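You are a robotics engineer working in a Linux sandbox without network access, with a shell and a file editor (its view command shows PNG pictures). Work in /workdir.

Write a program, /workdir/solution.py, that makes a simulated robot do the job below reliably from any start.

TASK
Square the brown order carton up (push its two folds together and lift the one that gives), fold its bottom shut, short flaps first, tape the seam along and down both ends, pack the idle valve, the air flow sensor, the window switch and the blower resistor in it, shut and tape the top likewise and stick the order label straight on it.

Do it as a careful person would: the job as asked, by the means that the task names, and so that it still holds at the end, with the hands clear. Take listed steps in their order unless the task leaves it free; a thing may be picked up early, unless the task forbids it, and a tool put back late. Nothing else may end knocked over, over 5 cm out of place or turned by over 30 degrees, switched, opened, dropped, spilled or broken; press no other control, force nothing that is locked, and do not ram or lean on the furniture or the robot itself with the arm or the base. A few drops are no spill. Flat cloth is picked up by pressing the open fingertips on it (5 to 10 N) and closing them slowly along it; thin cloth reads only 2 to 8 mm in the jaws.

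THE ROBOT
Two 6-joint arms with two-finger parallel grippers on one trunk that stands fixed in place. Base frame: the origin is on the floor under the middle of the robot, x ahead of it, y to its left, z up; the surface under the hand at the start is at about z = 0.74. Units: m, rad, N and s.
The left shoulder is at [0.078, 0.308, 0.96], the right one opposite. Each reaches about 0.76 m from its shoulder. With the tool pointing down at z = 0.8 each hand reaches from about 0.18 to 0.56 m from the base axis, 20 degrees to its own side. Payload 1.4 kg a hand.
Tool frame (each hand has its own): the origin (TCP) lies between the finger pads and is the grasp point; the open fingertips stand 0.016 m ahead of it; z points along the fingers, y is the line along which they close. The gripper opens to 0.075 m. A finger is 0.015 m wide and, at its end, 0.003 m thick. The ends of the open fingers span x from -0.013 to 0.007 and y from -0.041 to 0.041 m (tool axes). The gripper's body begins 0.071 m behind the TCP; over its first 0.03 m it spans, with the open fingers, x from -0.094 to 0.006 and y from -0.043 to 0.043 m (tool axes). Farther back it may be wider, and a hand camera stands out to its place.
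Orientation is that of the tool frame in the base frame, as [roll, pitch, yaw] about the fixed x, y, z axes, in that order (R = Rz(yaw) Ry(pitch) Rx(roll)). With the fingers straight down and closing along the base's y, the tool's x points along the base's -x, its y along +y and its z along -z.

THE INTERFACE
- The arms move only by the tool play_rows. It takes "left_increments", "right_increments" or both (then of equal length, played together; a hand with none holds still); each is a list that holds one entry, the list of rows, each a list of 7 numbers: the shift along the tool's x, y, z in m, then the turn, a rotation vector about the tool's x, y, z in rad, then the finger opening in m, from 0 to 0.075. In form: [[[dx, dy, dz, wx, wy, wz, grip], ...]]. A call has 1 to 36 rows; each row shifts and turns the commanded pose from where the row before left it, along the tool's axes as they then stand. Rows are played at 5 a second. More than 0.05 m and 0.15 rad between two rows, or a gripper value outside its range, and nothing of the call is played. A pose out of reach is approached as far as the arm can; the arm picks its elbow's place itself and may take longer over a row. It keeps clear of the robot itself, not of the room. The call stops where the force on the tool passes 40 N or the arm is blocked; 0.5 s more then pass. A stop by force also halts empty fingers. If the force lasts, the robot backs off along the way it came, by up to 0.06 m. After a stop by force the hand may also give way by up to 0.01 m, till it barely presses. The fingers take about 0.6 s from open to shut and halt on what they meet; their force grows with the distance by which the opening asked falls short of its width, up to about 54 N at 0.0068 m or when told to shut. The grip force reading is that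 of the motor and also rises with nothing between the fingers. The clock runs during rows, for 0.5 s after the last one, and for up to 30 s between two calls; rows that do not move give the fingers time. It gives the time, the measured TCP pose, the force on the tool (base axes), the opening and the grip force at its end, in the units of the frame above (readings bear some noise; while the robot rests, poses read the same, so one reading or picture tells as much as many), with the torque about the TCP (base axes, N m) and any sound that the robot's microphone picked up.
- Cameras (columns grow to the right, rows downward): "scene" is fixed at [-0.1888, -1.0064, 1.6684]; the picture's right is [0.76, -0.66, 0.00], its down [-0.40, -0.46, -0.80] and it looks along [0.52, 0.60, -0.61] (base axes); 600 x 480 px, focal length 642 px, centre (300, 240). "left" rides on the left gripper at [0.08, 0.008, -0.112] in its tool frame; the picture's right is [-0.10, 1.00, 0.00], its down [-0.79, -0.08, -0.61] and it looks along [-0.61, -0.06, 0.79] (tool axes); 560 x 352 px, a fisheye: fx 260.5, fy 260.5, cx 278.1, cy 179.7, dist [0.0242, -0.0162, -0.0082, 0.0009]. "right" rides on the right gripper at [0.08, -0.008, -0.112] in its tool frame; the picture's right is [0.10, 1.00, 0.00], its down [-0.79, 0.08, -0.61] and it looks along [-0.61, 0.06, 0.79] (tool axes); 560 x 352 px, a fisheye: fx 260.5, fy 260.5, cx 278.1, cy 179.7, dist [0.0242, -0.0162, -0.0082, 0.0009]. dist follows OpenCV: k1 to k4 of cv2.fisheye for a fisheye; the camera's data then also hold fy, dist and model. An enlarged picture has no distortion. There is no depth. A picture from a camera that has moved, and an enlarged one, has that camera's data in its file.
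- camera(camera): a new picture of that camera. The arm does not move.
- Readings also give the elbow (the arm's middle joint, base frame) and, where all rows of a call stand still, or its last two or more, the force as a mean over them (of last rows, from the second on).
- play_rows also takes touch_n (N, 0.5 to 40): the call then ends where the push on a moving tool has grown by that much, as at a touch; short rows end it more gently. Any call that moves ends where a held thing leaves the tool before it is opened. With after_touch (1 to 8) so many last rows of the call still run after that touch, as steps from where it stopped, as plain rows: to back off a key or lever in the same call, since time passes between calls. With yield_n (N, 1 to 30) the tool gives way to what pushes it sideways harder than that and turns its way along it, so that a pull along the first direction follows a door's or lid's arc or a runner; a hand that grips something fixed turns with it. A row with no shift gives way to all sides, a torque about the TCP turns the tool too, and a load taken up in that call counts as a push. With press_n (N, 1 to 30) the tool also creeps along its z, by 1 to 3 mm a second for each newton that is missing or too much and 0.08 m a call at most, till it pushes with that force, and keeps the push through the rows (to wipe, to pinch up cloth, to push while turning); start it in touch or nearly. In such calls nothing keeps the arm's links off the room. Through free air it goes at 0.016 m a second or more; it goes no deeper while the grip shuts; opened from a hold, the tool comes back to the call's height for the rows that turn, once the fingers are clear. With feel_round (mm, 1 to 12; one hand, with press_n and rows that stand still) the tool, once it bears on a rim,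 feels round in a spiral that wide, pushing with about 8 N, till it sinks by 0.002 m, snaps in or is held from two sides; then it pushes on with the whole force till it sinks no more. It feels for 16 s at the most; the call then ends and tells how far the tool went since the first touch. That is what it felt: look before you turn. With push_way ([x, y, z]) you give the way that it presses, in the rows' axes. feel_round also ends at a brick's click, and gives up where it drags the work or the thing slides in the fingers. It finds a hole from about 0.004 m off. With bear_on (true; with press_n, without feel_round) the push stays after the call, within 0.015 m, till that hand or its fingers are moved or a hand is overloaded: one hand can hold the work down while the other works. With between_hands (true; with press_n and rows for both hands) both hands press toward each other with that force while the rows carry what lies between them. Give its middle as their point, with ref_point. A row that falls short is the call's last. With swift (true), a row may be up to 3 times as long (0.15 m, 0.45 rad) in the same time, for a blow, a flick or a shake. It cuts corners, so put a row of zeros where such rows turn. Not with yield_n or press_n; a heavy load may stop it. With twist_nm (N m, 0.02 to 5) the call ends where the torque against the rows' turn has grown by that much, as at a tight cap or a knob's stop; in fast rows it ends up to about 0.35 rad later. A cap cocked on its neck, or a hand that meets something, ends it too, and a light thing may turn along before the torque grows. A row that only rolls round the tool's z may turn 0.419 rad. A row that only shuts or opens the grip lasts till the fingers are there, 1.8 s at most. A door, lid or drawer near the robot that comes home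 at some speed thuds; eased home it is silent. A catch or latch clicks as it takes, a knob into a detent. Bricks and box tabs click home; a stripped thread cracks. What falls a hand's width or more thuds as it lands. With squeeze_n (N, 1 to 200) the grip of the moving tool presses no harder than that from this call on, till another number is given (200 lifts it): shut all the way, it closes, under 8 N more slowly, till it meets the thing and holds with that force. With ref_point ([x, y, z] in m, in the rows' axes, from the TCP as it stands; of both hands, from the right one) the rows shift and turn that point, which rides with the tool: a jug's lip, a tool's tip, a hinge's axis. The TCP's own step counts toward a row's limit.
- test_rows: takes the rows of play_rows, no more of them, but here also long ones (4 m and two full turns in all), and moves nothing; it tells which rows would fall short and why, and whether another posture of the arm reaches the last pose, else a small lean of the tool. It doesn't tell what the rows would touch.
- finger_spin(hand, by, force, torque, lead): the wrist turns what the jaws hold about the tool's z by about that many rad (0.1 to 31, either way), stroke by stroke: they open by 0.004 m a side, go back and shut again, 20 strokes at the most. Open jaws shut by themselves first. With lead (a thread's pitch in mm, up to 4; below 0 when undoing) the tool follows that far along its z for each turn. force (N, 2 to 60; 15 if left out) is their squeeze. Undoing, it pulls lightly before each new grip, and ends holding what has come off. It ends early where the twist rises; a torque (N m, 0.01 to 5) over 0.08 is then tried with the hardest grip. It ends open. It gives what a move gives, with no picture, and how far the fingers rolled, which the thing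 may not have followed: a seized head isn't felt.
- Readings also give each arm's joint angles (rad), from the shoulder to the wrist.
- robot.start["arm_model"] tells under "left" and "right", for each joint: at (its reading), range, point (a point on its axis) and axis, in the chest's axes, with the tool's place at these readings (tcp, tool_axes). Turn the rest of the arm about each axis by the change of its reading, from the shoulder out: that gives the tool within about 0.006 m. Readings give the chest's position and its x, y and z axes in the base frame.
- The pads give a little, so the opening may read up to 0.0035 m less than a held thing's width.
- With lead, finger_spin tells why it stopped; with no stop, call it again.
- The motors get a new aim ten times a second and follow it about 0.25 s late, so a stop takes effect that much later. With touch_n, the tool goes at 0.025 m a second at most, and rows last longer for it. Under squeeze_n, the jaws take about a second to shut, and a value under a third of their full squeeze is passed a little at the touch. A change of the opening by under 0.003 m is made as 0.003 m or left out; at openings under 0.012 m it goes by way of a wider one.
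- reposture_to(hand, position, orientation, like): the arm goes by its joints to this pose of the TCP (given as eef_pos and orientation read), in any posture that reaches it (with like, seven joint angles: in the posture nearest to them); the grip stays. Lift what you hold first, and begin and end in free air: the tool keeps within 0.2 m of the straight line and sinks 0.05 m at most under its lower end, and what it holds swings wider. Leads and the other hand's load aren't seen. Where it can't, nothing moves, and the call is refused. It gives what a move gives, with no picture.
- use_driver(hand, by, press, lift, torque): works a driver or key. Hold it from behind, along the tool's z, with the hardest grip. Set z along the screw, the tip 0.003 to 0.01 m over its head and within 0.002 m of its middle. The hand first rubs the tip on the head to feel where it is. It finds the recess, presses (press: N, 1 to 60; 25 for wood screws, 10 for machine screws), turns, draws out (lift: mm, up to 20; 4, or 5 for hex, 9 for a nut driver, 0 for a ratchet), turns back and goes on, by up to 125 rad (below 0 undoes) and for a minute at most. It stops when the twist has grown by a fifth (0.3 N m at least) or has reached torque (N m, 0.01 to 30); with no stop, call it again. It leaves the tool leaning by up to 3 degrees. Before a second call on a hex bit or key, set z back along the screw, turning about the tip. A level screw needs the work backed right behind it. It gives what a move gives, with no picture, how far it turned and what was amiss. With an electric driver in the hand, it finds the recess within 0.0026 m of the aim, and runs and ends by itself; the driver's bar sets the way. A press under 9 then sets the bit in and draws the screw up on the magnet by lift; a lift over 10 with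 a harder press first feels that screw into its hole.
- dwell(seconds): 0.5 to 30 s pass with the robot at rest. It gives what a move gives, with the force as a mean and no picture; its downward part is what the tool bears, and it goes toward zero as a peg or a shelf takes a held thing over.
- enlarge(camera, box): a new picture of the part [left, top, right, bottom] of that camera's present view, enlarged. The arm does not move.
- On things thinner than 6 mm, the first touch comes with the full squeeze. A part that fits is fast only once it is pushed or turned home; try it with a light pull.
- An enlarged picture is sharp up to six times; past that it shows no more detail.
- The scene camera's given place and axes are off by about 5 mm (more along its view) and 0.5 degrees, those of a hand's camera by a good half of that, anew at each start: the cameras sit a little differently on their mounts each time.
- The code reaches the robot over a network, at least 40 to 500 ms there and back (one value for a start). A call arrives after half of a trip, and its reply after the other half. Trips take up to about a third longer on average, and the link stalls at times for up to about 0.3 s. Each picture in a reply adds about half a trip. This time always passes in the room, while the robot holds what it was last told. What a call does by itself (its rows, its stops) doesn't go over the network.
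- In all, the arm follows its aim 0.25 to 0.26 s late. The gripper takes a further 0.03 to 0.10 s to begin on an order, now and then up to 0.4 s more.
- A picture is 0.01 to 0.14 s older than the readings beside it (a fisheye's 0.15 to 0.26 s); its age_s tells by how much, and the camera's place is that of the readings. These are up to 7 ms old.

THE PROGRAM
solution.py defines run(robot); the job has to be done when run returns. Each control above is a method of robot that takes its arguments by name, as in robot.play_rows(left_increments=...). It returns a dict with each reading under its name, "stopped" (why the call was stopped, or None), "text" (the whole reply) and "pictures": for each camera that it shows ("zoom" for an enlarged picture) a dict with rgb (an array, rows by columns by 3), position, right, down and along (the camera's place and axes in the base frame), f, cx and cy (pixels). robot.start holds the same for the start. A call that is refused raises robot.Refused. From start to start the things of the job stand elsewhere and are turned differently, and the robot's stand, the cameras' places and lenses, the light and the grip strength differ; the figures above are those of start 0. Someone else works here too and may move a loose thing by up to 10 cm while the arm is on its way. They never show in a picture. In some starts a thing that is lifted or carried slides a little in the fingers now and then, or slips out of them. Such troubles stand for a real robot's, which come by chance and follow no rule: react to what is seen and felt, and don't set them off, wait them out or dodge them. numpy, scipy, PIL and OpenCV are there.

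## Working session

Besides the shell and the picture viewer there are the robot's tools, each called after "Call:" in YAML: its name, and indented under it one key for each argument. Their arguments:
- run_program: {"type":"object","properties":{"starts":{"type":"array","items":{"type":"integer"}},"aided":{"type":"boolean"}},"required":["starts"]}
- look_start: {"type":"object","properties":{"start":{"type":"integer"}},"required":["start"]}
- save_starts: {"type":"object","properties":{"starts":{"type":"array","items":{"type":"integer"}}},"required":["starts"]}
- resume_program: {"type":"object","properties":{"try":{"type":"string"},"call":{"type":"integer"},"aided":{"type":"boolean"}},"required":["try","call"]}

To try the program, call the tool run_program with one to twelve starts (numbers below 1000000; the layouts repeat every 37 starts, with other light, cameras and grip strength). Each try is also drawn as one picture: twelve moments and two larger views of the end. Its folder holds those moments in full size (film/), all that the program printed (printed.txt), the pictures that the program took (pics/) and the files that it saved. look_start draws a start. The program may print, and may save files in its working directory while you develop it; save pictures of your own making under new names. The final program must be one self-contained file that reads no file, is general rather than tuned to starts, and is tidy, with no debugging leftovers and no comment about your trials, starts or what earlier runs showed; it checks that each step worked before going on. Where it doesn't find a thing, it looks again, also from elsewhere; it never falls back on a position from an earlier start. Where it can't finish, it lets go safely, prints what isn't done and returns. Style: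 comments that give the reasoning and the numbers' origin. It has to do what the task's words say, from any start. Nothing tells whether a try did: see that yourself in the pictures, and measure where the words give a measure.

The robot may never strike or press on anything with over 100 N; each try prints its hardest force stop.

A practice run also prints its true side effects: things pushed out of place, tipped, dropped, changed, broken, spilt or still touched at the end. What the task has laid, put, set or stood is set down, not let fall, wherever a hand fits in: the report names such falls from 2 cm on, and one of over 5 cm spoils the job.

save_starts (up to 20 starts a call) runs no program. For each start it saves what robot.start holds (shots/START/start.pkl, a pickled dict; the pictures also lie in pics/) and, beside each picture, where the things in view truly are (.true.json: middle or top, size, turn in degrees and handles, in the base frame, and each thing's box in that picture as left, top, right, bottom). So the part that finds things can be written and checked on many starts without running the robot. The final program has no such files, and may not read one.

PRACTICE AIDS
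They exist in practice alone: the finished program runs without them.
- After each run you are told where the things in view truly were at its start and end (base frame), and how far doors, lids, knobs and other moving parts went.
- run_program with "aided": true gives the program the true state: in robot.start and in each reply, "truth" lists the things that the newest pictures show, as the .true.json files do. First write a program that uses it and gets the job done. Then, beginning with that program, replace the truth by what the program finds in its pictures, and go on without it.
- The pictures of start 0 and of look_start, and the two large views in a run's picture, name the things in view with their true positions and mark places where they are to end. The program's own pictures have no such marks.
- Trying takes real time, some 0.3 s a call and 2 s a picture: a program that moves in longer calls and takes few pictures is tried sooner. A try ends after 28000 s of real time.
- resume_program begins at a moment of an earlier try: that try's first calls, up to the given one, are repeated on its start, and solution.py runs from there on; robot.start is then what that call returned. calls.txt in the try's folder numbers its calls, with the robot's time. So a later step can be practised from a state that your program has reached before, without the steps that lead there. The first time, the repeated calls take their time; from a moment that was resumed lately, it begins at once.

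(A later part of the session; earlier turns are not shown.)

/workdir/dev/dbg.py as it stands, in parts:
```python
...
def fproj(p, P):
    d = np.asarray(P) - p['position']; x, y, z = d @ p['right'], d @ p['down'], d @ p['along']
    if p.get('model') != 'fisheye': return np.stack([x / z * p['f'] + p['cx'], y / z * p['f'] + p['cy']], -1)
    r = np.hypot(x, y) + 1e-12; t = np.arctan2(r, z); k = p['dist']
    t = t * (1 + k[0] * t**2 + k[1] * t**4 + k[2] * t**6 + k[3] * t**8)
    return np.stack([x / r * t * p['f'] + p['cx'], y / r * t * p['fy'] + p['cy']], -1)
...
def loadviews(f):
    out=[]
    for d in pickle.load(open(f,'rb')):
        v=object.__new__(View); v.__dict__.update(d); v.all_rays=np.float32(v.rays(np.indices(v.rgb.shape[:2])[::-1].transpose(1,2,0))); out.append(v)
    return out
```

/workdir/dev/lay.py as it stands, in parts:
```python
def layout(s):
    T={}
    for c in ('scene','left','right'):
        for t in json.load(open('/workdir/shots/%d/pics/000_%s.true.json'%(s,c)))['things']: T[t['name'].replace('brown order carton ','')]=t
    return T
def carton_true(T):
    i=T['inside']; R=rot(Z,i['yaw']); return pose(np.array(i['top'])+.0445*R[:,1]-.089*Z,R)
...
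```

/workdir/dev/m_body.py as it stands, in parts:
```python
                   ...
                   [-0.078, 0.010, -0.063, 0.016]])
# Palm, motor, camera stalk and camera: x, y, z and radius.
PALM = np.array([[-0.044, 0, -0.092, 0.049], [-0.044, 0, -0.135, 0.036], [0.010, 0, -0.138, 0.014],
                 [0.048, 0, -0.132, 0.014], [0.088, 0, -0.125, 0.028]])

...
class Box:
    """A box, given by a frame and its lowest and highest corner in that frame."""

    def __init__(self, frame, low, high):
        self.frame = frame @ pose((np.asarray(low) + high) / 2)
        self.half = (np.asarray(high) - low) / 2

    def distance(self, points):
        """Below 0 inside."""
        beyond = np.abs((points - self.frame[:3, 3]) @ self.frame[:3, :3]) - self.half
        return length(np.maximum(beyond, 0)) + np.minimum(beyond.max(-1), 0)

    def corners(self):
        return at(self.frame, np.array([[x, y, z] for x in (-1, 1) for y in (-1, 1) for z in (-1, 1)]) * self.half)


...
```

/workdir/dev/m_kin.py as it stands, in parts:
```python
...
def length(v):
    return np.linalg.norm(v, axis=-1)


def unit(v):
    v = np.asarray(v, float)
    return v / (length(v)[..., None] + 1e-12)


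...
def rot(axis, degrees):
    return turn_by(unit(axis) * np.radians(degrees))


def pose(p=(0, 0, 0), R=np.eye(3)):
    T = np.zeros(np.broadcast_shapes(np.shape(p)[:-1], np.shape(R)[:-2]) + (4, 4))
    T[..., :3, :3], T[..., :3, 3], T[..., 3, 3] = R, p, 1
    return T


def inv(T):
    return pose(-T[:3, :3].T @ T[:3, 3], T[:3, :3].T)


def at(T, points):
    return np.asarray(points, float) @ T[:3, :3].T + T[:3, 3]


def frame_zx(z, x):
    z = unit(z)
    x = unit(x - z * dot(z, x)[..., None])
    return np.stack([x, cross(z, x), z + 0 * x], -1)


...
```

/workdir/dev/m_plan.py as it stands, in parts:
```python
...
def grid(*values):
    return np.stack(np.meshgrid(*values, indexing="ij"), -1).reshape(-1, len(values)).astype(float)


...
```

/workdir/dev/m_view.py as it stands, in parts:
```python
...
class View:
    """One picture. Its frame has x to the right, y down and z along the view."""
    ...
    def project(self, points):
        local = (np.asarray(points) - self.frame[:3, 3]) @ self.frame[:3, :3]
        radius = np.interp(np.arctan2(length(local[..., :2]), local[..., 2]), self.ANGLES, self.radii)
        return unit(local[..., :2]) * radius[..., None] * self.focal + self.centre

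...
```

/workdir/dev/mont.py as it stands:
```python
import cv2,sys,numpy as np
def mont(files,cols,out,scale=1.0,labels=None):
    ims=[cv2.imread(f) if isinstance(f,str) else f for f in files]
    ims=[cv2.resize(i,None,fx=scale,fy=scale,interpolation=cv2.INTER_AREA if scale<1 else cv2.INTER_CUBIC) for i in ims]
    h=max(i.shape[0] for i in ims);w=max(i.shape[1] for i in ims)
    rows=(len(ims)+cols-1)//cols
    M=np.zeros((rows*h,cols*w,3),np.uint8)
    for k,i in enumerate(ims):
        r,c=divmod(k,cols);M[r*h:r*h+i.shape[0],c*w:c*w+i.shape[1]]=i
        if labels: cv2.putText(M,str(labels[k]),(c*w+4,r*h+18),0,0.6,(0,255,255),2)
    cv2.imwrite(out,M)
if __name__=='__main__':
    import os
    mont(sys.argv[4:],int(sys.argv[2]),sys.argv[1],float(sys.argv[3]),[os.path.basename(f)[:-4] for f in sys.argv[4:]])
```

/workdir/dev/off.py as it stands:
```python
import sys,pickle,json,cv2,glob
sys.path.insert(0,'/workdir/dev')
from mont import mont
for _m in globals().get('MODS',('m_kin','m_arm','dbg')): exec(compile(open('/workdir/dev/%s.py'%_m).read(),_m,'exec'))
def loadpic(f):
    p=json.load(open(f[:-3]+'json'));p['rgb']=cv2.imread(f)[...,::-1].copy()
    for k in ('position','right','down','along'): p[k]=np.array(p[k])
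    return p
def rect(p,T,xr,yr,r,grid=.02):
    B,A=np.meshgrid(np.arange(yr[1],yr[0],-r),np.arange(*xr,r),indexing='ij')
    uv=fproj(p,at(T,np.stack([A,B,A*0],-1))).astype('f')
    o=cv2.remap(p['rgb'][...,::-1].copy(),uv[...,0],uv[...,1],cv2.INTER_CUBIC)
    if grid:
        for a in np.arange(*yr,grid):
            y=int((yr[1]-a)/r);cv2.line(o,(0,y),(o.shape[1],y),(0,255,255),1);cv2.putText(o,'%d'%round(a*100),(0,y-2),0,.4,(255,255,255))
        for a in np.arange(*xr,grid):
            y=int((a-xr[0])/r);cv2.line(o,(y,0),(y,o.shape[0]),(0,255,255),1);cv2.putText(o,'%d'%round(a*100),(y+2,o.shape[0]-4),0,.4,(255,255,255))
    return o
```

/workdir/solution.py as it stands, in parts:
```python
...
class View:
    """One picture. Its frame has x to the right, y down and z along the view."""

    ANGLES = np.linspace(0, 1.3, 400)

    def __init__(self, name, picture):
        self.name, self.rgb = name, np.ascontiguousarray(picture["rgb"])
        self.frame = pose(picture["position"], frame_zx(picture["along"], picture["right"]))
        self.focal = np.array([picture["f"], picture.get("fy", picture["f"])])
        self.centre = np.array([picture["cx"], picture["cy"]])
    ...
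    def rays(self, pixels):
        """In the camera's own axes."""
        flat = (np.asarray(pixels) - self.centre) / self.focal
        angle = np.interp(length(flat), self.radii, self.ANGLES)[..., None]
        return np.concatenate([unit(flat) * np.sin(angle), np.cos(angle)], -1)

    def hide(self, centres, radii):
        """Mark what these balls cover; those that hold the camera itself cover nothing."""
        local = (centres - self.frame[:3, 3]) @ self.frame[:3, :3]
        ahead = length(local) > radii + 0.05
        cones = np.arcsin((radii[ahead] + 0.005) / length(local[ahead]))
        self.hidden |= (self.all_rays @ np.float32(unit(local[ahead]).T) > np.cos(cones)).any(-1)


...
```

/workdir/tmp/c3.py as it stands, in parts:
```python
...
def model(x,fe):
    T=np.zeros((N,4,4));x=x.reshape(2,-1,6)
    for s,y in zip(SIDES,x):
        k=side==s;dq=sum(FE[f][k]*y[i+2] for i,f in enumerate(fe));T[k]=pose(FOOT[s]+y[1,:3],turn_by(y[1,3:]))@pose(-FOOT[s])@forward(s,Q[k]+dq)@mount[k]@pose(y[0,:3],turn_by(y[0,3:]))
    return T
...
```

View /workdir/tmp/a.png

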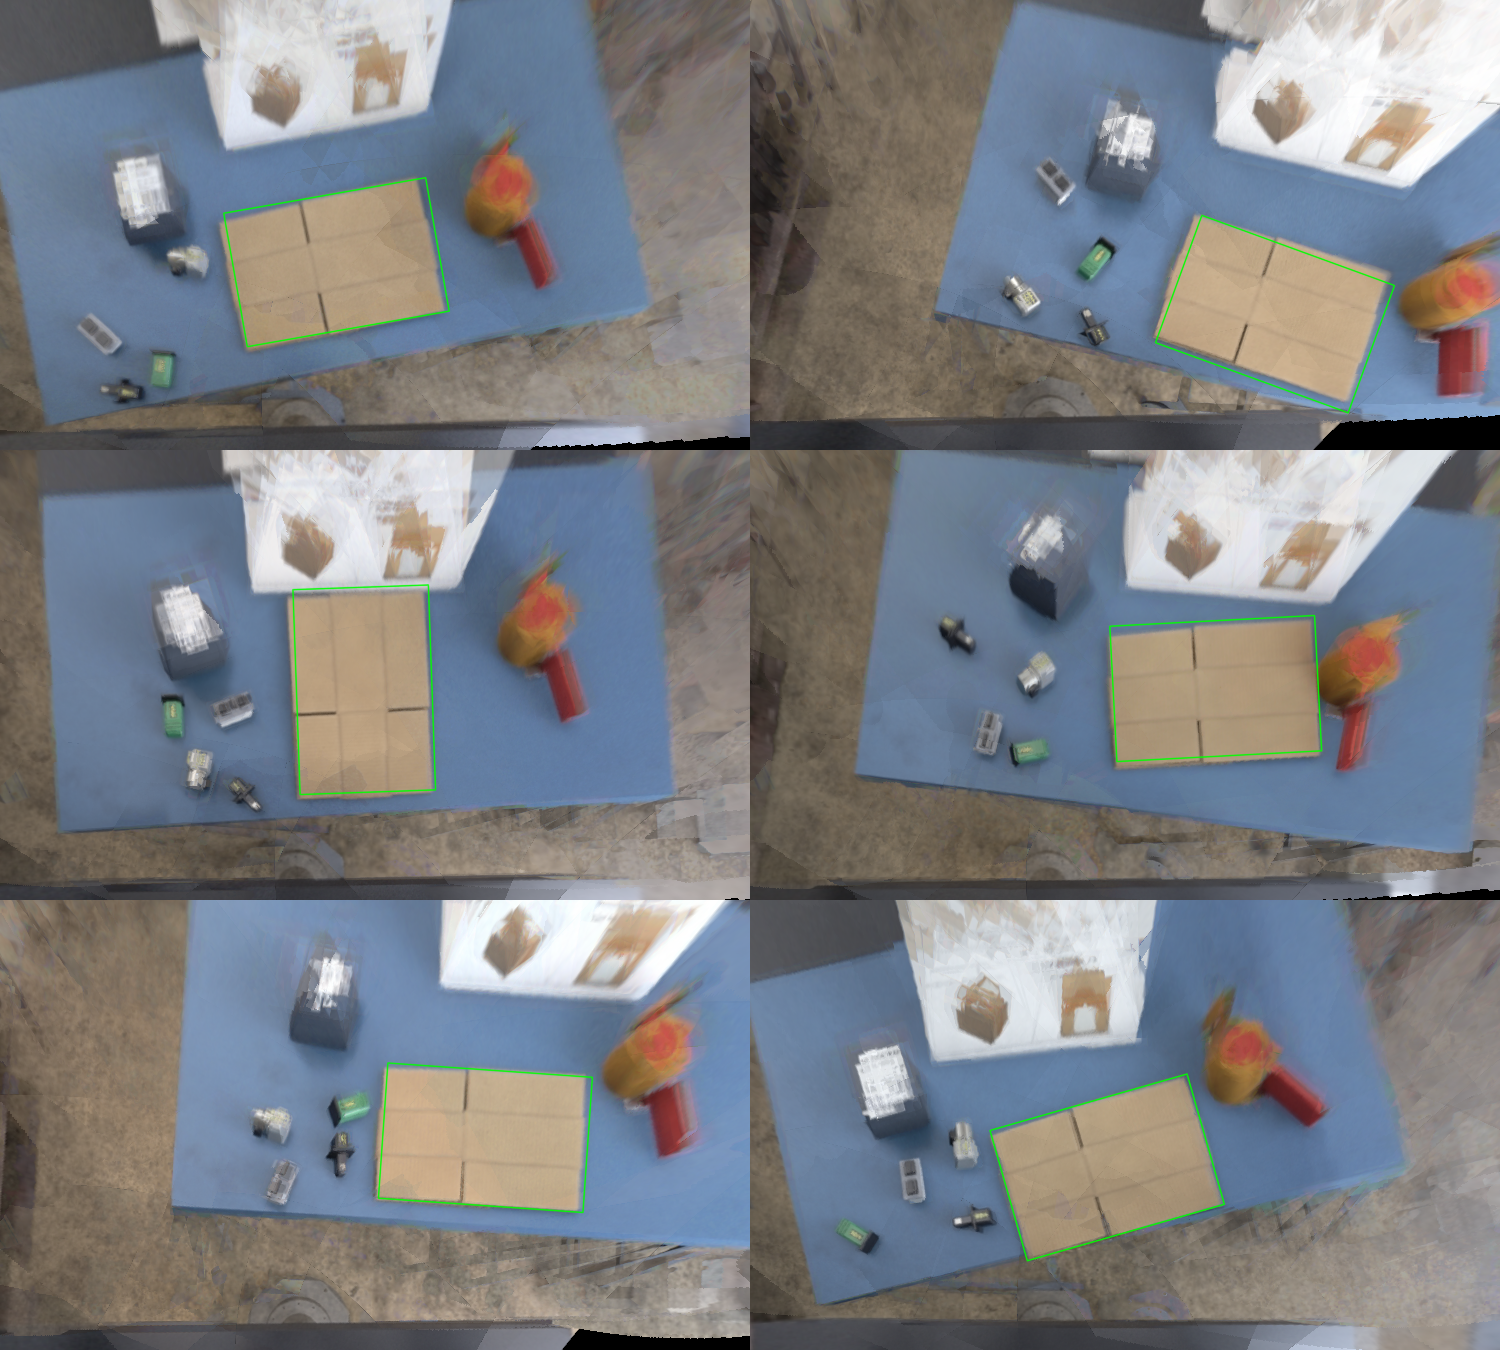

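View /workdir/tmp/b.png

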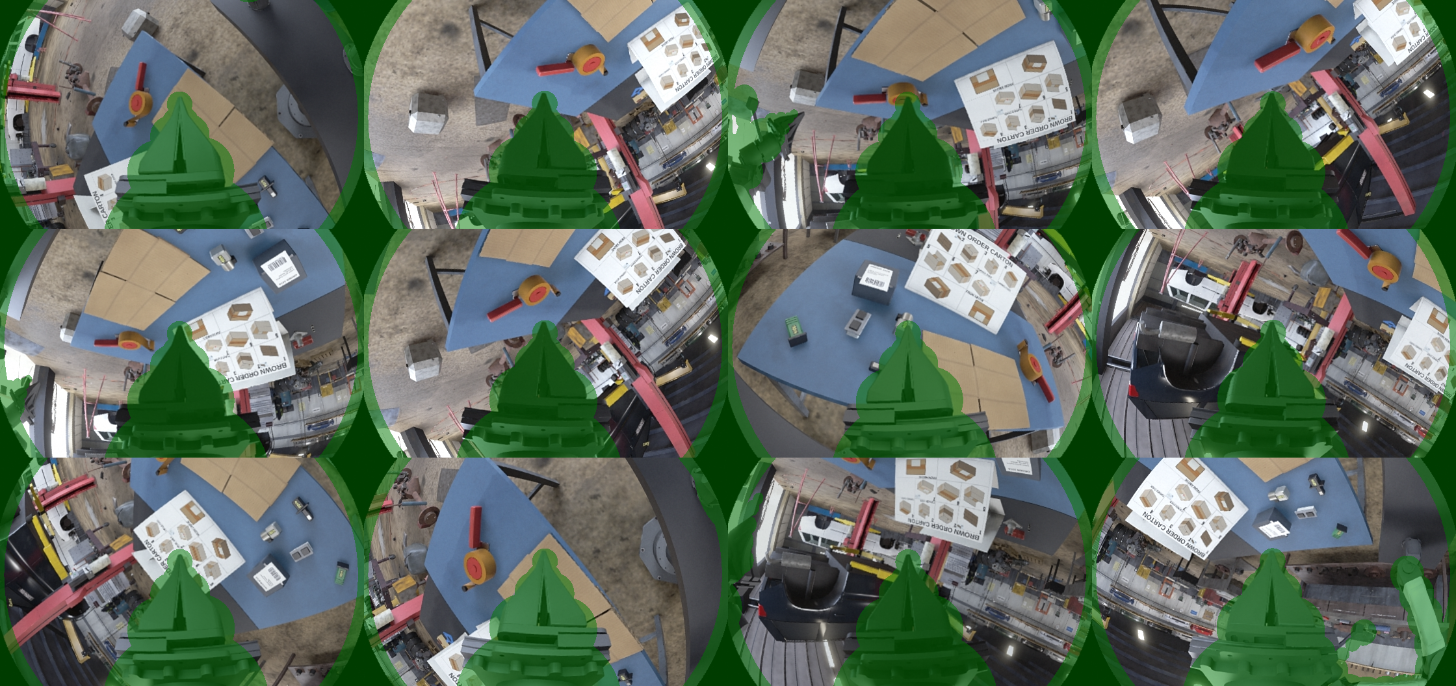

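```bash
cd /workdir && cat > tmp/v2.py <<'E'
MODS=open('dev/mods').read().split()+['lay'];exec(open('dev/off.py').read())
def chroma(rgb):
    l=np.log(np.float32(rgb)+10);return np.stack([l[...,0]-l[...,2],l[...,1]-(l[...,0]+l[...,2])/2,l.mean(-1)],-1)
R={k:[] for k in ('table','card','hub','roll','handle')}
for s in range(37):
    L=layout(s);C=carton_true(L)
    for h in SIDES:
        v=View(h,loadpic('shots/%d/pics/000_%s.png'%(s,h)));c=chroma(cv2.blur(v.rgb,(3,3)))
        t=(c[...,0]<-.3)&~v.hidden
        if t.sum()<3000: continue
        m=np.median(c[t],0);R['table'].append(m)
        uv=v.project(at(C,grid(np.arange(-.1,.28,.01),np.arange(-.12,.12,.01),[.01]))).astype(int);uv=uv[(uv>=0).all(1)&(uv<[560,140]).all(1)]
        if len(uv)>100: R['card'].append(np.median(c[uv[:,1],uv[:,0]],0)-m)
for k,x in R.items():
    if x: print(k,len(x),np.percentile(x,[0,10,50,90,100],0).T.round(2))
rows=[]
for s,ks in ((12,(6,9)),(3,(6,9)),(20,(8,9)),(7,(4,1))):
    V=loadviews('runs/050_start%d/views.pkl'%s);print([np.median(chroma(v.rgb)[(chroma(v.rgb)[...,0]<-.3)&~v.hidden],0).round(2).tolist() for v in V[0:10:2]])
    row=[]
    for k in ks:
        v=V[k];c=chroma(cv2.GaussianBlur(v.rgb,(0,0),.7));t=(c[...,0]<-.3)&~v.hidden;c-=np.median(c[t],0)
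        o=cv2.applyColorMap(np.uint8(np.clip((c[...,0]+.2)/1.6*255,0,255)),cv2.COLORMAP_TURBO);row+=[v.rgb[:260,80:480,::-1],o[:260,80:480]]
    rows.append(np.hstack(row))
cv2.imwrite('tmp/a.png',np.vstack(rows))
E
python3 tmp/v2.py
```

```text
table 73 [[-0.49 -0.44 -0.39 -0.36 -0.31]
 [-0.03 -0.02 -0.01  0.    0.01]
 [ 4.5   4.76  4.85  4.95  5.06]]
card 39 [[0.68 0.7  0.72 0.76 0.79]
 [0.03 0.03 0.04 0.04 0.04]
 [0.06 0.14 0.19 0.21 0.24]]
[[-0.44999998807907104, -0.009999999776482582, 4.800000190734863], [-0.44999998807907104, -0.009999999776482582, 4.929999828338623], [-0.4099999964237213, -0.009999999776482582, 4.940000057220459], [-0.3700000047683716, -0.009999999776482582, 4.900000095367432], [-0.3799999952316284, -0.009999999776482582, 4.889999866485596]]
[[-0.4099999964237213, -0.009999999776482582, 4.960000038146973], [-0.38999998569488525, -0.009999999776482582, 5.039999961853027], [-0.38999998569488525, -0.009999999776482582, 5.0], [-0.38999998569488525, -0.009999999776482582, 4.980000019073486], [-0.3700000047683716, -0.009999999776482582, 4.920000076293945]]
[[-0.44999998807907104, -0.0, 4.909999847412109], [-0.41999998688697815, -0.009999999776482582, 4.829999923706055], [-0.4099999964237213, -0.0, 4.840000152587891], [-0.38999998569488525, -0.0, 4.889999866485596], [-0.3799999952316284, -0.009999999776482582, 4.900000095367432]]
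[[-0.4000000059604645, -0.009999999776482582, 5.110000133514404], [-0.3799999952316284, -0.009999999776482582, 5.019999980926514], [-0.36000001430511475, -0.009999999776482582, 5.019999980926514], [-0.3499999940395355, -0.009999999776482582, 5.110000133514404], [-0.3499999940395355, -0.009999999776482582, 5.010000228881836]]
```

View /workdir/tmp/a.png

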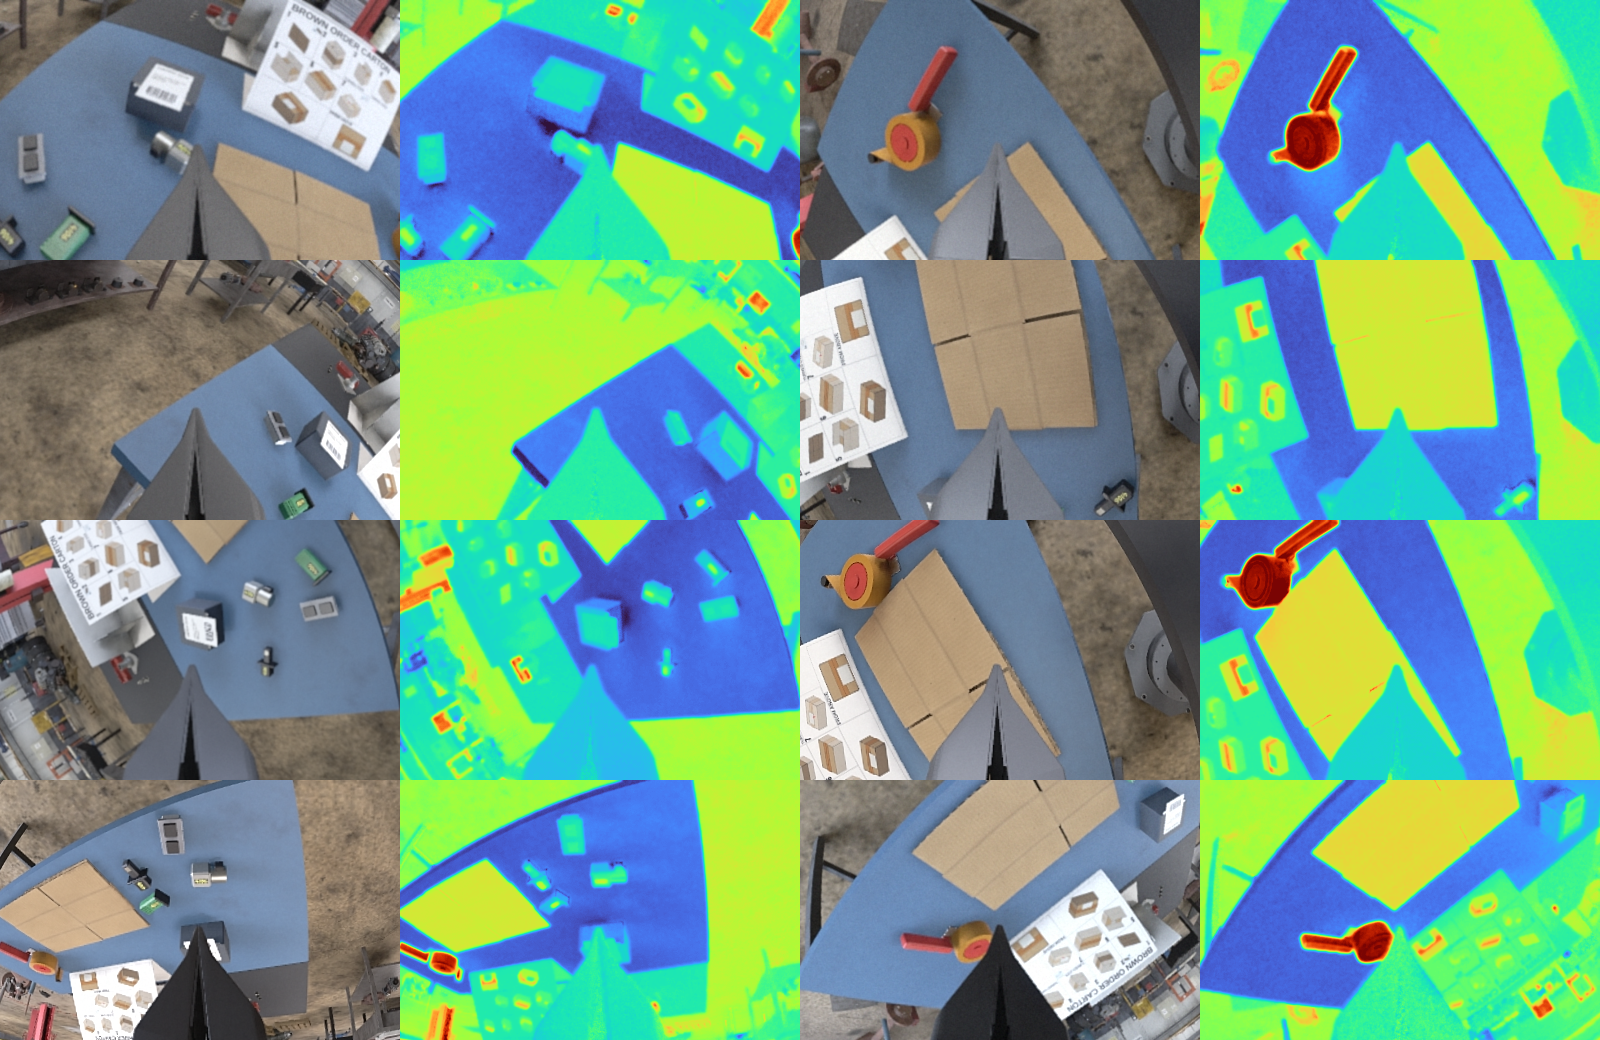

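```bash
cd /workdir && python3 - <<'E'
s=open('dev/m_body.py').read()
s=s.replace('''# Palm, motor, camera stalk and camera: x, y, z and radius.
PALM = np.array([[-0.044, 0, -0.092, 0.049], [-0.044, 0, -0.135, 0.036], [0.010, 0, -0.138, 0.014],
                 [0.048, 0, -0.132, 0.014], [0.088, 0, -0.125, 0.028]])''','''# Palm, motor, camera stalk, camera and the ends of the fingers' rails: x, y, z and radius.
PALM = np.array([[-0.044, 0, -0.092, 0.049], [-0.044, 0, -0.135, 0.036], [0.010, 0, -0.138, 0.014],
                 [0.048, 0, -0.132, 0.014], [0.088, 0, -0.125, 0.028]]
                + [[x, y, -0.08, 0.012] for x in (-0.012, -0.076) for y in (-0.037, 0.037)])''')
s=s.replace('''        return at(self.frame, np.array([[x, y, z] for x in (-1, 1) for y in (-1, 1) for z in (-1, 1)]) * self.half)''','''        return at(self.frame, self.SIGNS * self.half)''')
s=s.replace('''in that frame."""

    def __init__(self, frame, low''','''in that frame."""

    SIGNS = np.array([[x, y, z] for x in (-1, 1) for y in (-1, 1) for z in (-1, 1)])

    def __init__(self, frame, low''')
open('dev/m_body.py','w').write(s)
s=open('dev/m_kin.py').read()
s=s.replace('''def inv(T):''','''def standing(x, y, yaw, z):
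    return pose((x, y, z), rot(Z, yaw))


def inv(T):''')
open('dev/m_kin.py','w').write(s)
E
cat > dev/m_view.py <<'E'

# ------------------------------------------------------------------ pictures
# Things are told apart by their warmth, the logarithm of red over blue, which shade hardly
# changes. Counted from the blue table's, it is 0.35 for grey, 0.73 for card and over 1.1 for the gun.

class View:
    """One picture. Its frame has x to the right, y down and z along the view."""

    ANGLES = np.linspace(0, 1.3, 400)

    def __init__(self, name, picture):
        self.name, self.rgb = name, np.ascontiguousarray(picture["rgb"])
        self.frame = pose(picture["position"], frame_zx(picture["along"], picture["right"]))
        self.focal = np.array([picture["f"], picture["fy"]])
        self.centre = np.array([picture["cx"], picture["cy"]])
        self.radii = self.ANGLES * np.polyval([*picture["dist"][::-1], 1], self.ANGLES ** 2)
        self.all_rays = np.float32(self.rays(np.indices(self.rgb.shape[:2])[::-1].transpose(1, 2, 0)))
        self.hidden = self.all_rays[..., 2] < 0.5         # the fisheye's picture ends 60 degrees off its axis
        self.read_colours()

    def read_colours(self):
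        logs = np.log(cv2.GaussianBlur(np.float32(self.rgb), (0, 0), 0.6) + 10)
        warmth, light = logs[..., 0] - logs[..., 2], logs.mean(-1)
        blue = (warmth < -0.27) & ~self.hidden
        # The cameras balance their colours as they go; where no table is in sight its usual values serve.
        table = (np.median(warmth[blue]), np.median(light[blue])) if blue.sum() > 3000 else (-0.4, 4.85)
        self.warmth, self.light = warmth - table[0], light - table[1]
        self.green = logs[..., 1] - (logs[..., 0] + logs[..., 2]) / 2

    def evidence(self, stuff):
        """For each pixel, from 1 if it surely shows that stuff to -1 if surely not."""
        if stuff == "card":
            sure = np.minimum((self.warmth - 0.53) / 0.1, np.maximum(1.2 - self.warmth, 0) / 0.1)
        elif stuff == "gun":
            sure = (self.warmth - 0.93) / 0.15
        elif stuff == "paper":
            sure = np.minimum((self.light - 0.2) / 0.1, (0.2 - np.abs(self.warmth - 0.36)) / 0.06)
            sure = cv2.morphologyEx(sure, cv2.MORPH_CLOSE, np.ones((7, 7)))       # over the print
        else:                                             # anything but the table
            sure = np.maximum.reduce([(self.warmth - 0.17) / 0.08, (self.green - 0.12) / 0.05, (-self.light - 0.75) / 0.2])
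        # Blur takes about a pixel off each outline.
        return cv2.dilate(np.float32(np.clip(sure, -1, 1)), cv2.getStructuringElement(cv2.MORPH_CROSS, (3, 3))) * ~self.hidden

    def project(self, points):
        local = (np.asarray(points) - self.frame[:3, 3]) @ self.frame[:3, :3]
        radius = np.interp(np.arctan2(length(local[..., :2]), local[..., 2]), self.ANGLES, self.radii)
        return unit(local[..., :2]) * radius[..., None] * self.focal + self.centre

    def rays(self, pixels):
        """In the camera's own axes."""
        flat = (np.asarray(pixels) - self.centre) / self.focal
        angle = np.interp(length(flat), self.radii, self.ANGLES)[..., None]
        return np.concatenate([unit(flat) * np.sin(angle), np.cos(angle)], -1)

    def sample(self, image, points):
        """An image of this picture's size, read where a sheet of points appears."""
        return cv2.remap(np.float32(image), np.float32(self.project(points)), None, cv2.INTER_LINEAR)

    def hide(self, centres, radii):
        """Mark what these balls cover; those that hold the camera itself cover nothing."""
        local = (centres - self.frame[:3, 3]) @ self.frame[:3, :3]
        ahead = length(local) > radii + 0.05
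        cones = np.arcsin((radii[ahead] + 0.004) / length(local[ahead]))
        self.hidden |= (self.all_rays @ np.float32(unit(local[ahead]).T) > np.float32(np.cos(cones))).any(-1)

    def hide_boxes(self, boxes, margin=0.006):
        for box in boxes:
            into = inv(box.frame) @ self.frame
            rays = self.all_rays @ into[:3, :3].T + 1e-9
            middle, half = -into[:3, 3] / rays, (box.half + margin) / np.abs(rays)
            self.hidden |= np.maximum((middle - half).max(-1), 0) < (middle + half).min(-1)


class Patch:
    """A view's evidence round a point, as a camera without distortion would show it."""

    def __init__(self, view, stuff, point, radius):
        way = point - view.frame[:3, 3]
        self.frame = pose(view.frame[:3, 3], frame_zx(way, view.frame[:3, 0]))
        self.half = int(np.clip(radius / 0.0012, 70, 180))
        self.focal = self.half / np.tan(np.arcsin(min(radius / length(way), 0.82)))
        rows, columns = (np.indices((2 * self.half, 2 * self.half)) - self.half) / self.focal
        rays = np.dstack([columns, rows, np.ones_like(rows)])
        # Each pixel counts as much as it covers of the real picture.
        self.evidence = view.sample(view.evidence(stuff), at(self.frame, rays))
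        self.evidence *= (view.focal[0] / self.focal) ** 2 / length(rays) ** 3

    def under(self, solids):
        """The evidence within the outline of some convex solids, each given by its corners."""
        mask = np.zeros(self.evidence.shape, np.uint8)
        for corners in solids:
            local = (corners - self.frame[:3, 3]) @ self.frame[:3, :3]
            pixels = local[:, :2] / np.maximum(local[:, 2:], 0.01) * self.focal + self.half
            cv2.fillConvexPoly(mask, cv2.convexHull(np.int32(16 * pixels)), 1, shift=4)
        return self.evidence[mask.view(bool)]


def fit(patches, model, guess, spread, rounds=20):
    """The numbers for which a model's outline holds the most evidence, found by ever narrower trials.
    Also gives the mean evidence within that outline: near 1 if the thing is really there."""
    random, count = np.random.default_rng(0), 12 + 4 * len(guess)
    middle, shape = np.zeros(len(guess)), np.eye(len(guess))

    def evidence(steps):
        solids = model(*(guess + steps * spread))
        return np.concatenate([patch.under(solids) for patch in patches])

    for _ in range(rounds):
        trials = random.multivariate_normal(middle, shape, count)
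        best = trials[np.argsort([10 * steps @ steps - evidence(steps).sum() for steps in trials])[:count // 4]]
        shape = 0.55 * shape + 0.45 * (best - middle).T @ (best - middle) / len(best)
        middle = best.mean(0)
    return guess + middle * spread, evidence(middle).sum() / (np.abs(evidence(middle)).sum() + 30)


def patches_of(views, stuff, point, radius, most=5):
    """Of the views that show the most of that stuff there."""
    patches = [Patch(view, stuff, np.asarray(point), radius) for view in views]
    return sorted(patches, key=lambda patch: -patch.under([point + radius * Box.SIGNS / 3]).clip(0).sum())[:most]


def corners_of(boxes):
    return [box.corners() for box in boxes]
E
python3 - <<'E'
s=open('/workdir/dev/dbg.py').read()
s=s.replace("; out.append(v)","; v.read_colours(); out.append(v)")
open('/workdir/dev/dbg.py','w').write(s)
E
cat > tmp/v3.py <<'E'
MODS=open('dev/mods').read().split()+['lay'];exec(open('dev/off.py').read())
out=[]
for s in (12,3,23,20,7,30):
    V=loadviews('runs/050_start%d/views.pkl'%s);L=layout(s);C=carton_true(L);r=.004;row=[]
    for stuff,h in (('thing',.012),('card',.01),('gun',.03),('paper',.075)):
        G=grid(np.arange(1.0,.1,-r),np.arange(.6,-.9,-r),[C[2,3]+h]).reshape(225,375,3);a=b=0
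        for v in V:
            d=G-v.frame[:3,3];w=(d[...,2]/length(d)**2)**2
            a=a+w*v.sample(v.evidence(stuff),G);b=b+w*v.sample(~v.hidden,G)
        row.append(np.uint8(127+127*a/(b+1e-6)))
    out.append(np.hstack(row))
cv2.imwrite('tmp/a.png',np.vstack(out))
E
python3 tmp/v3.py
```

```text
(no output)
```

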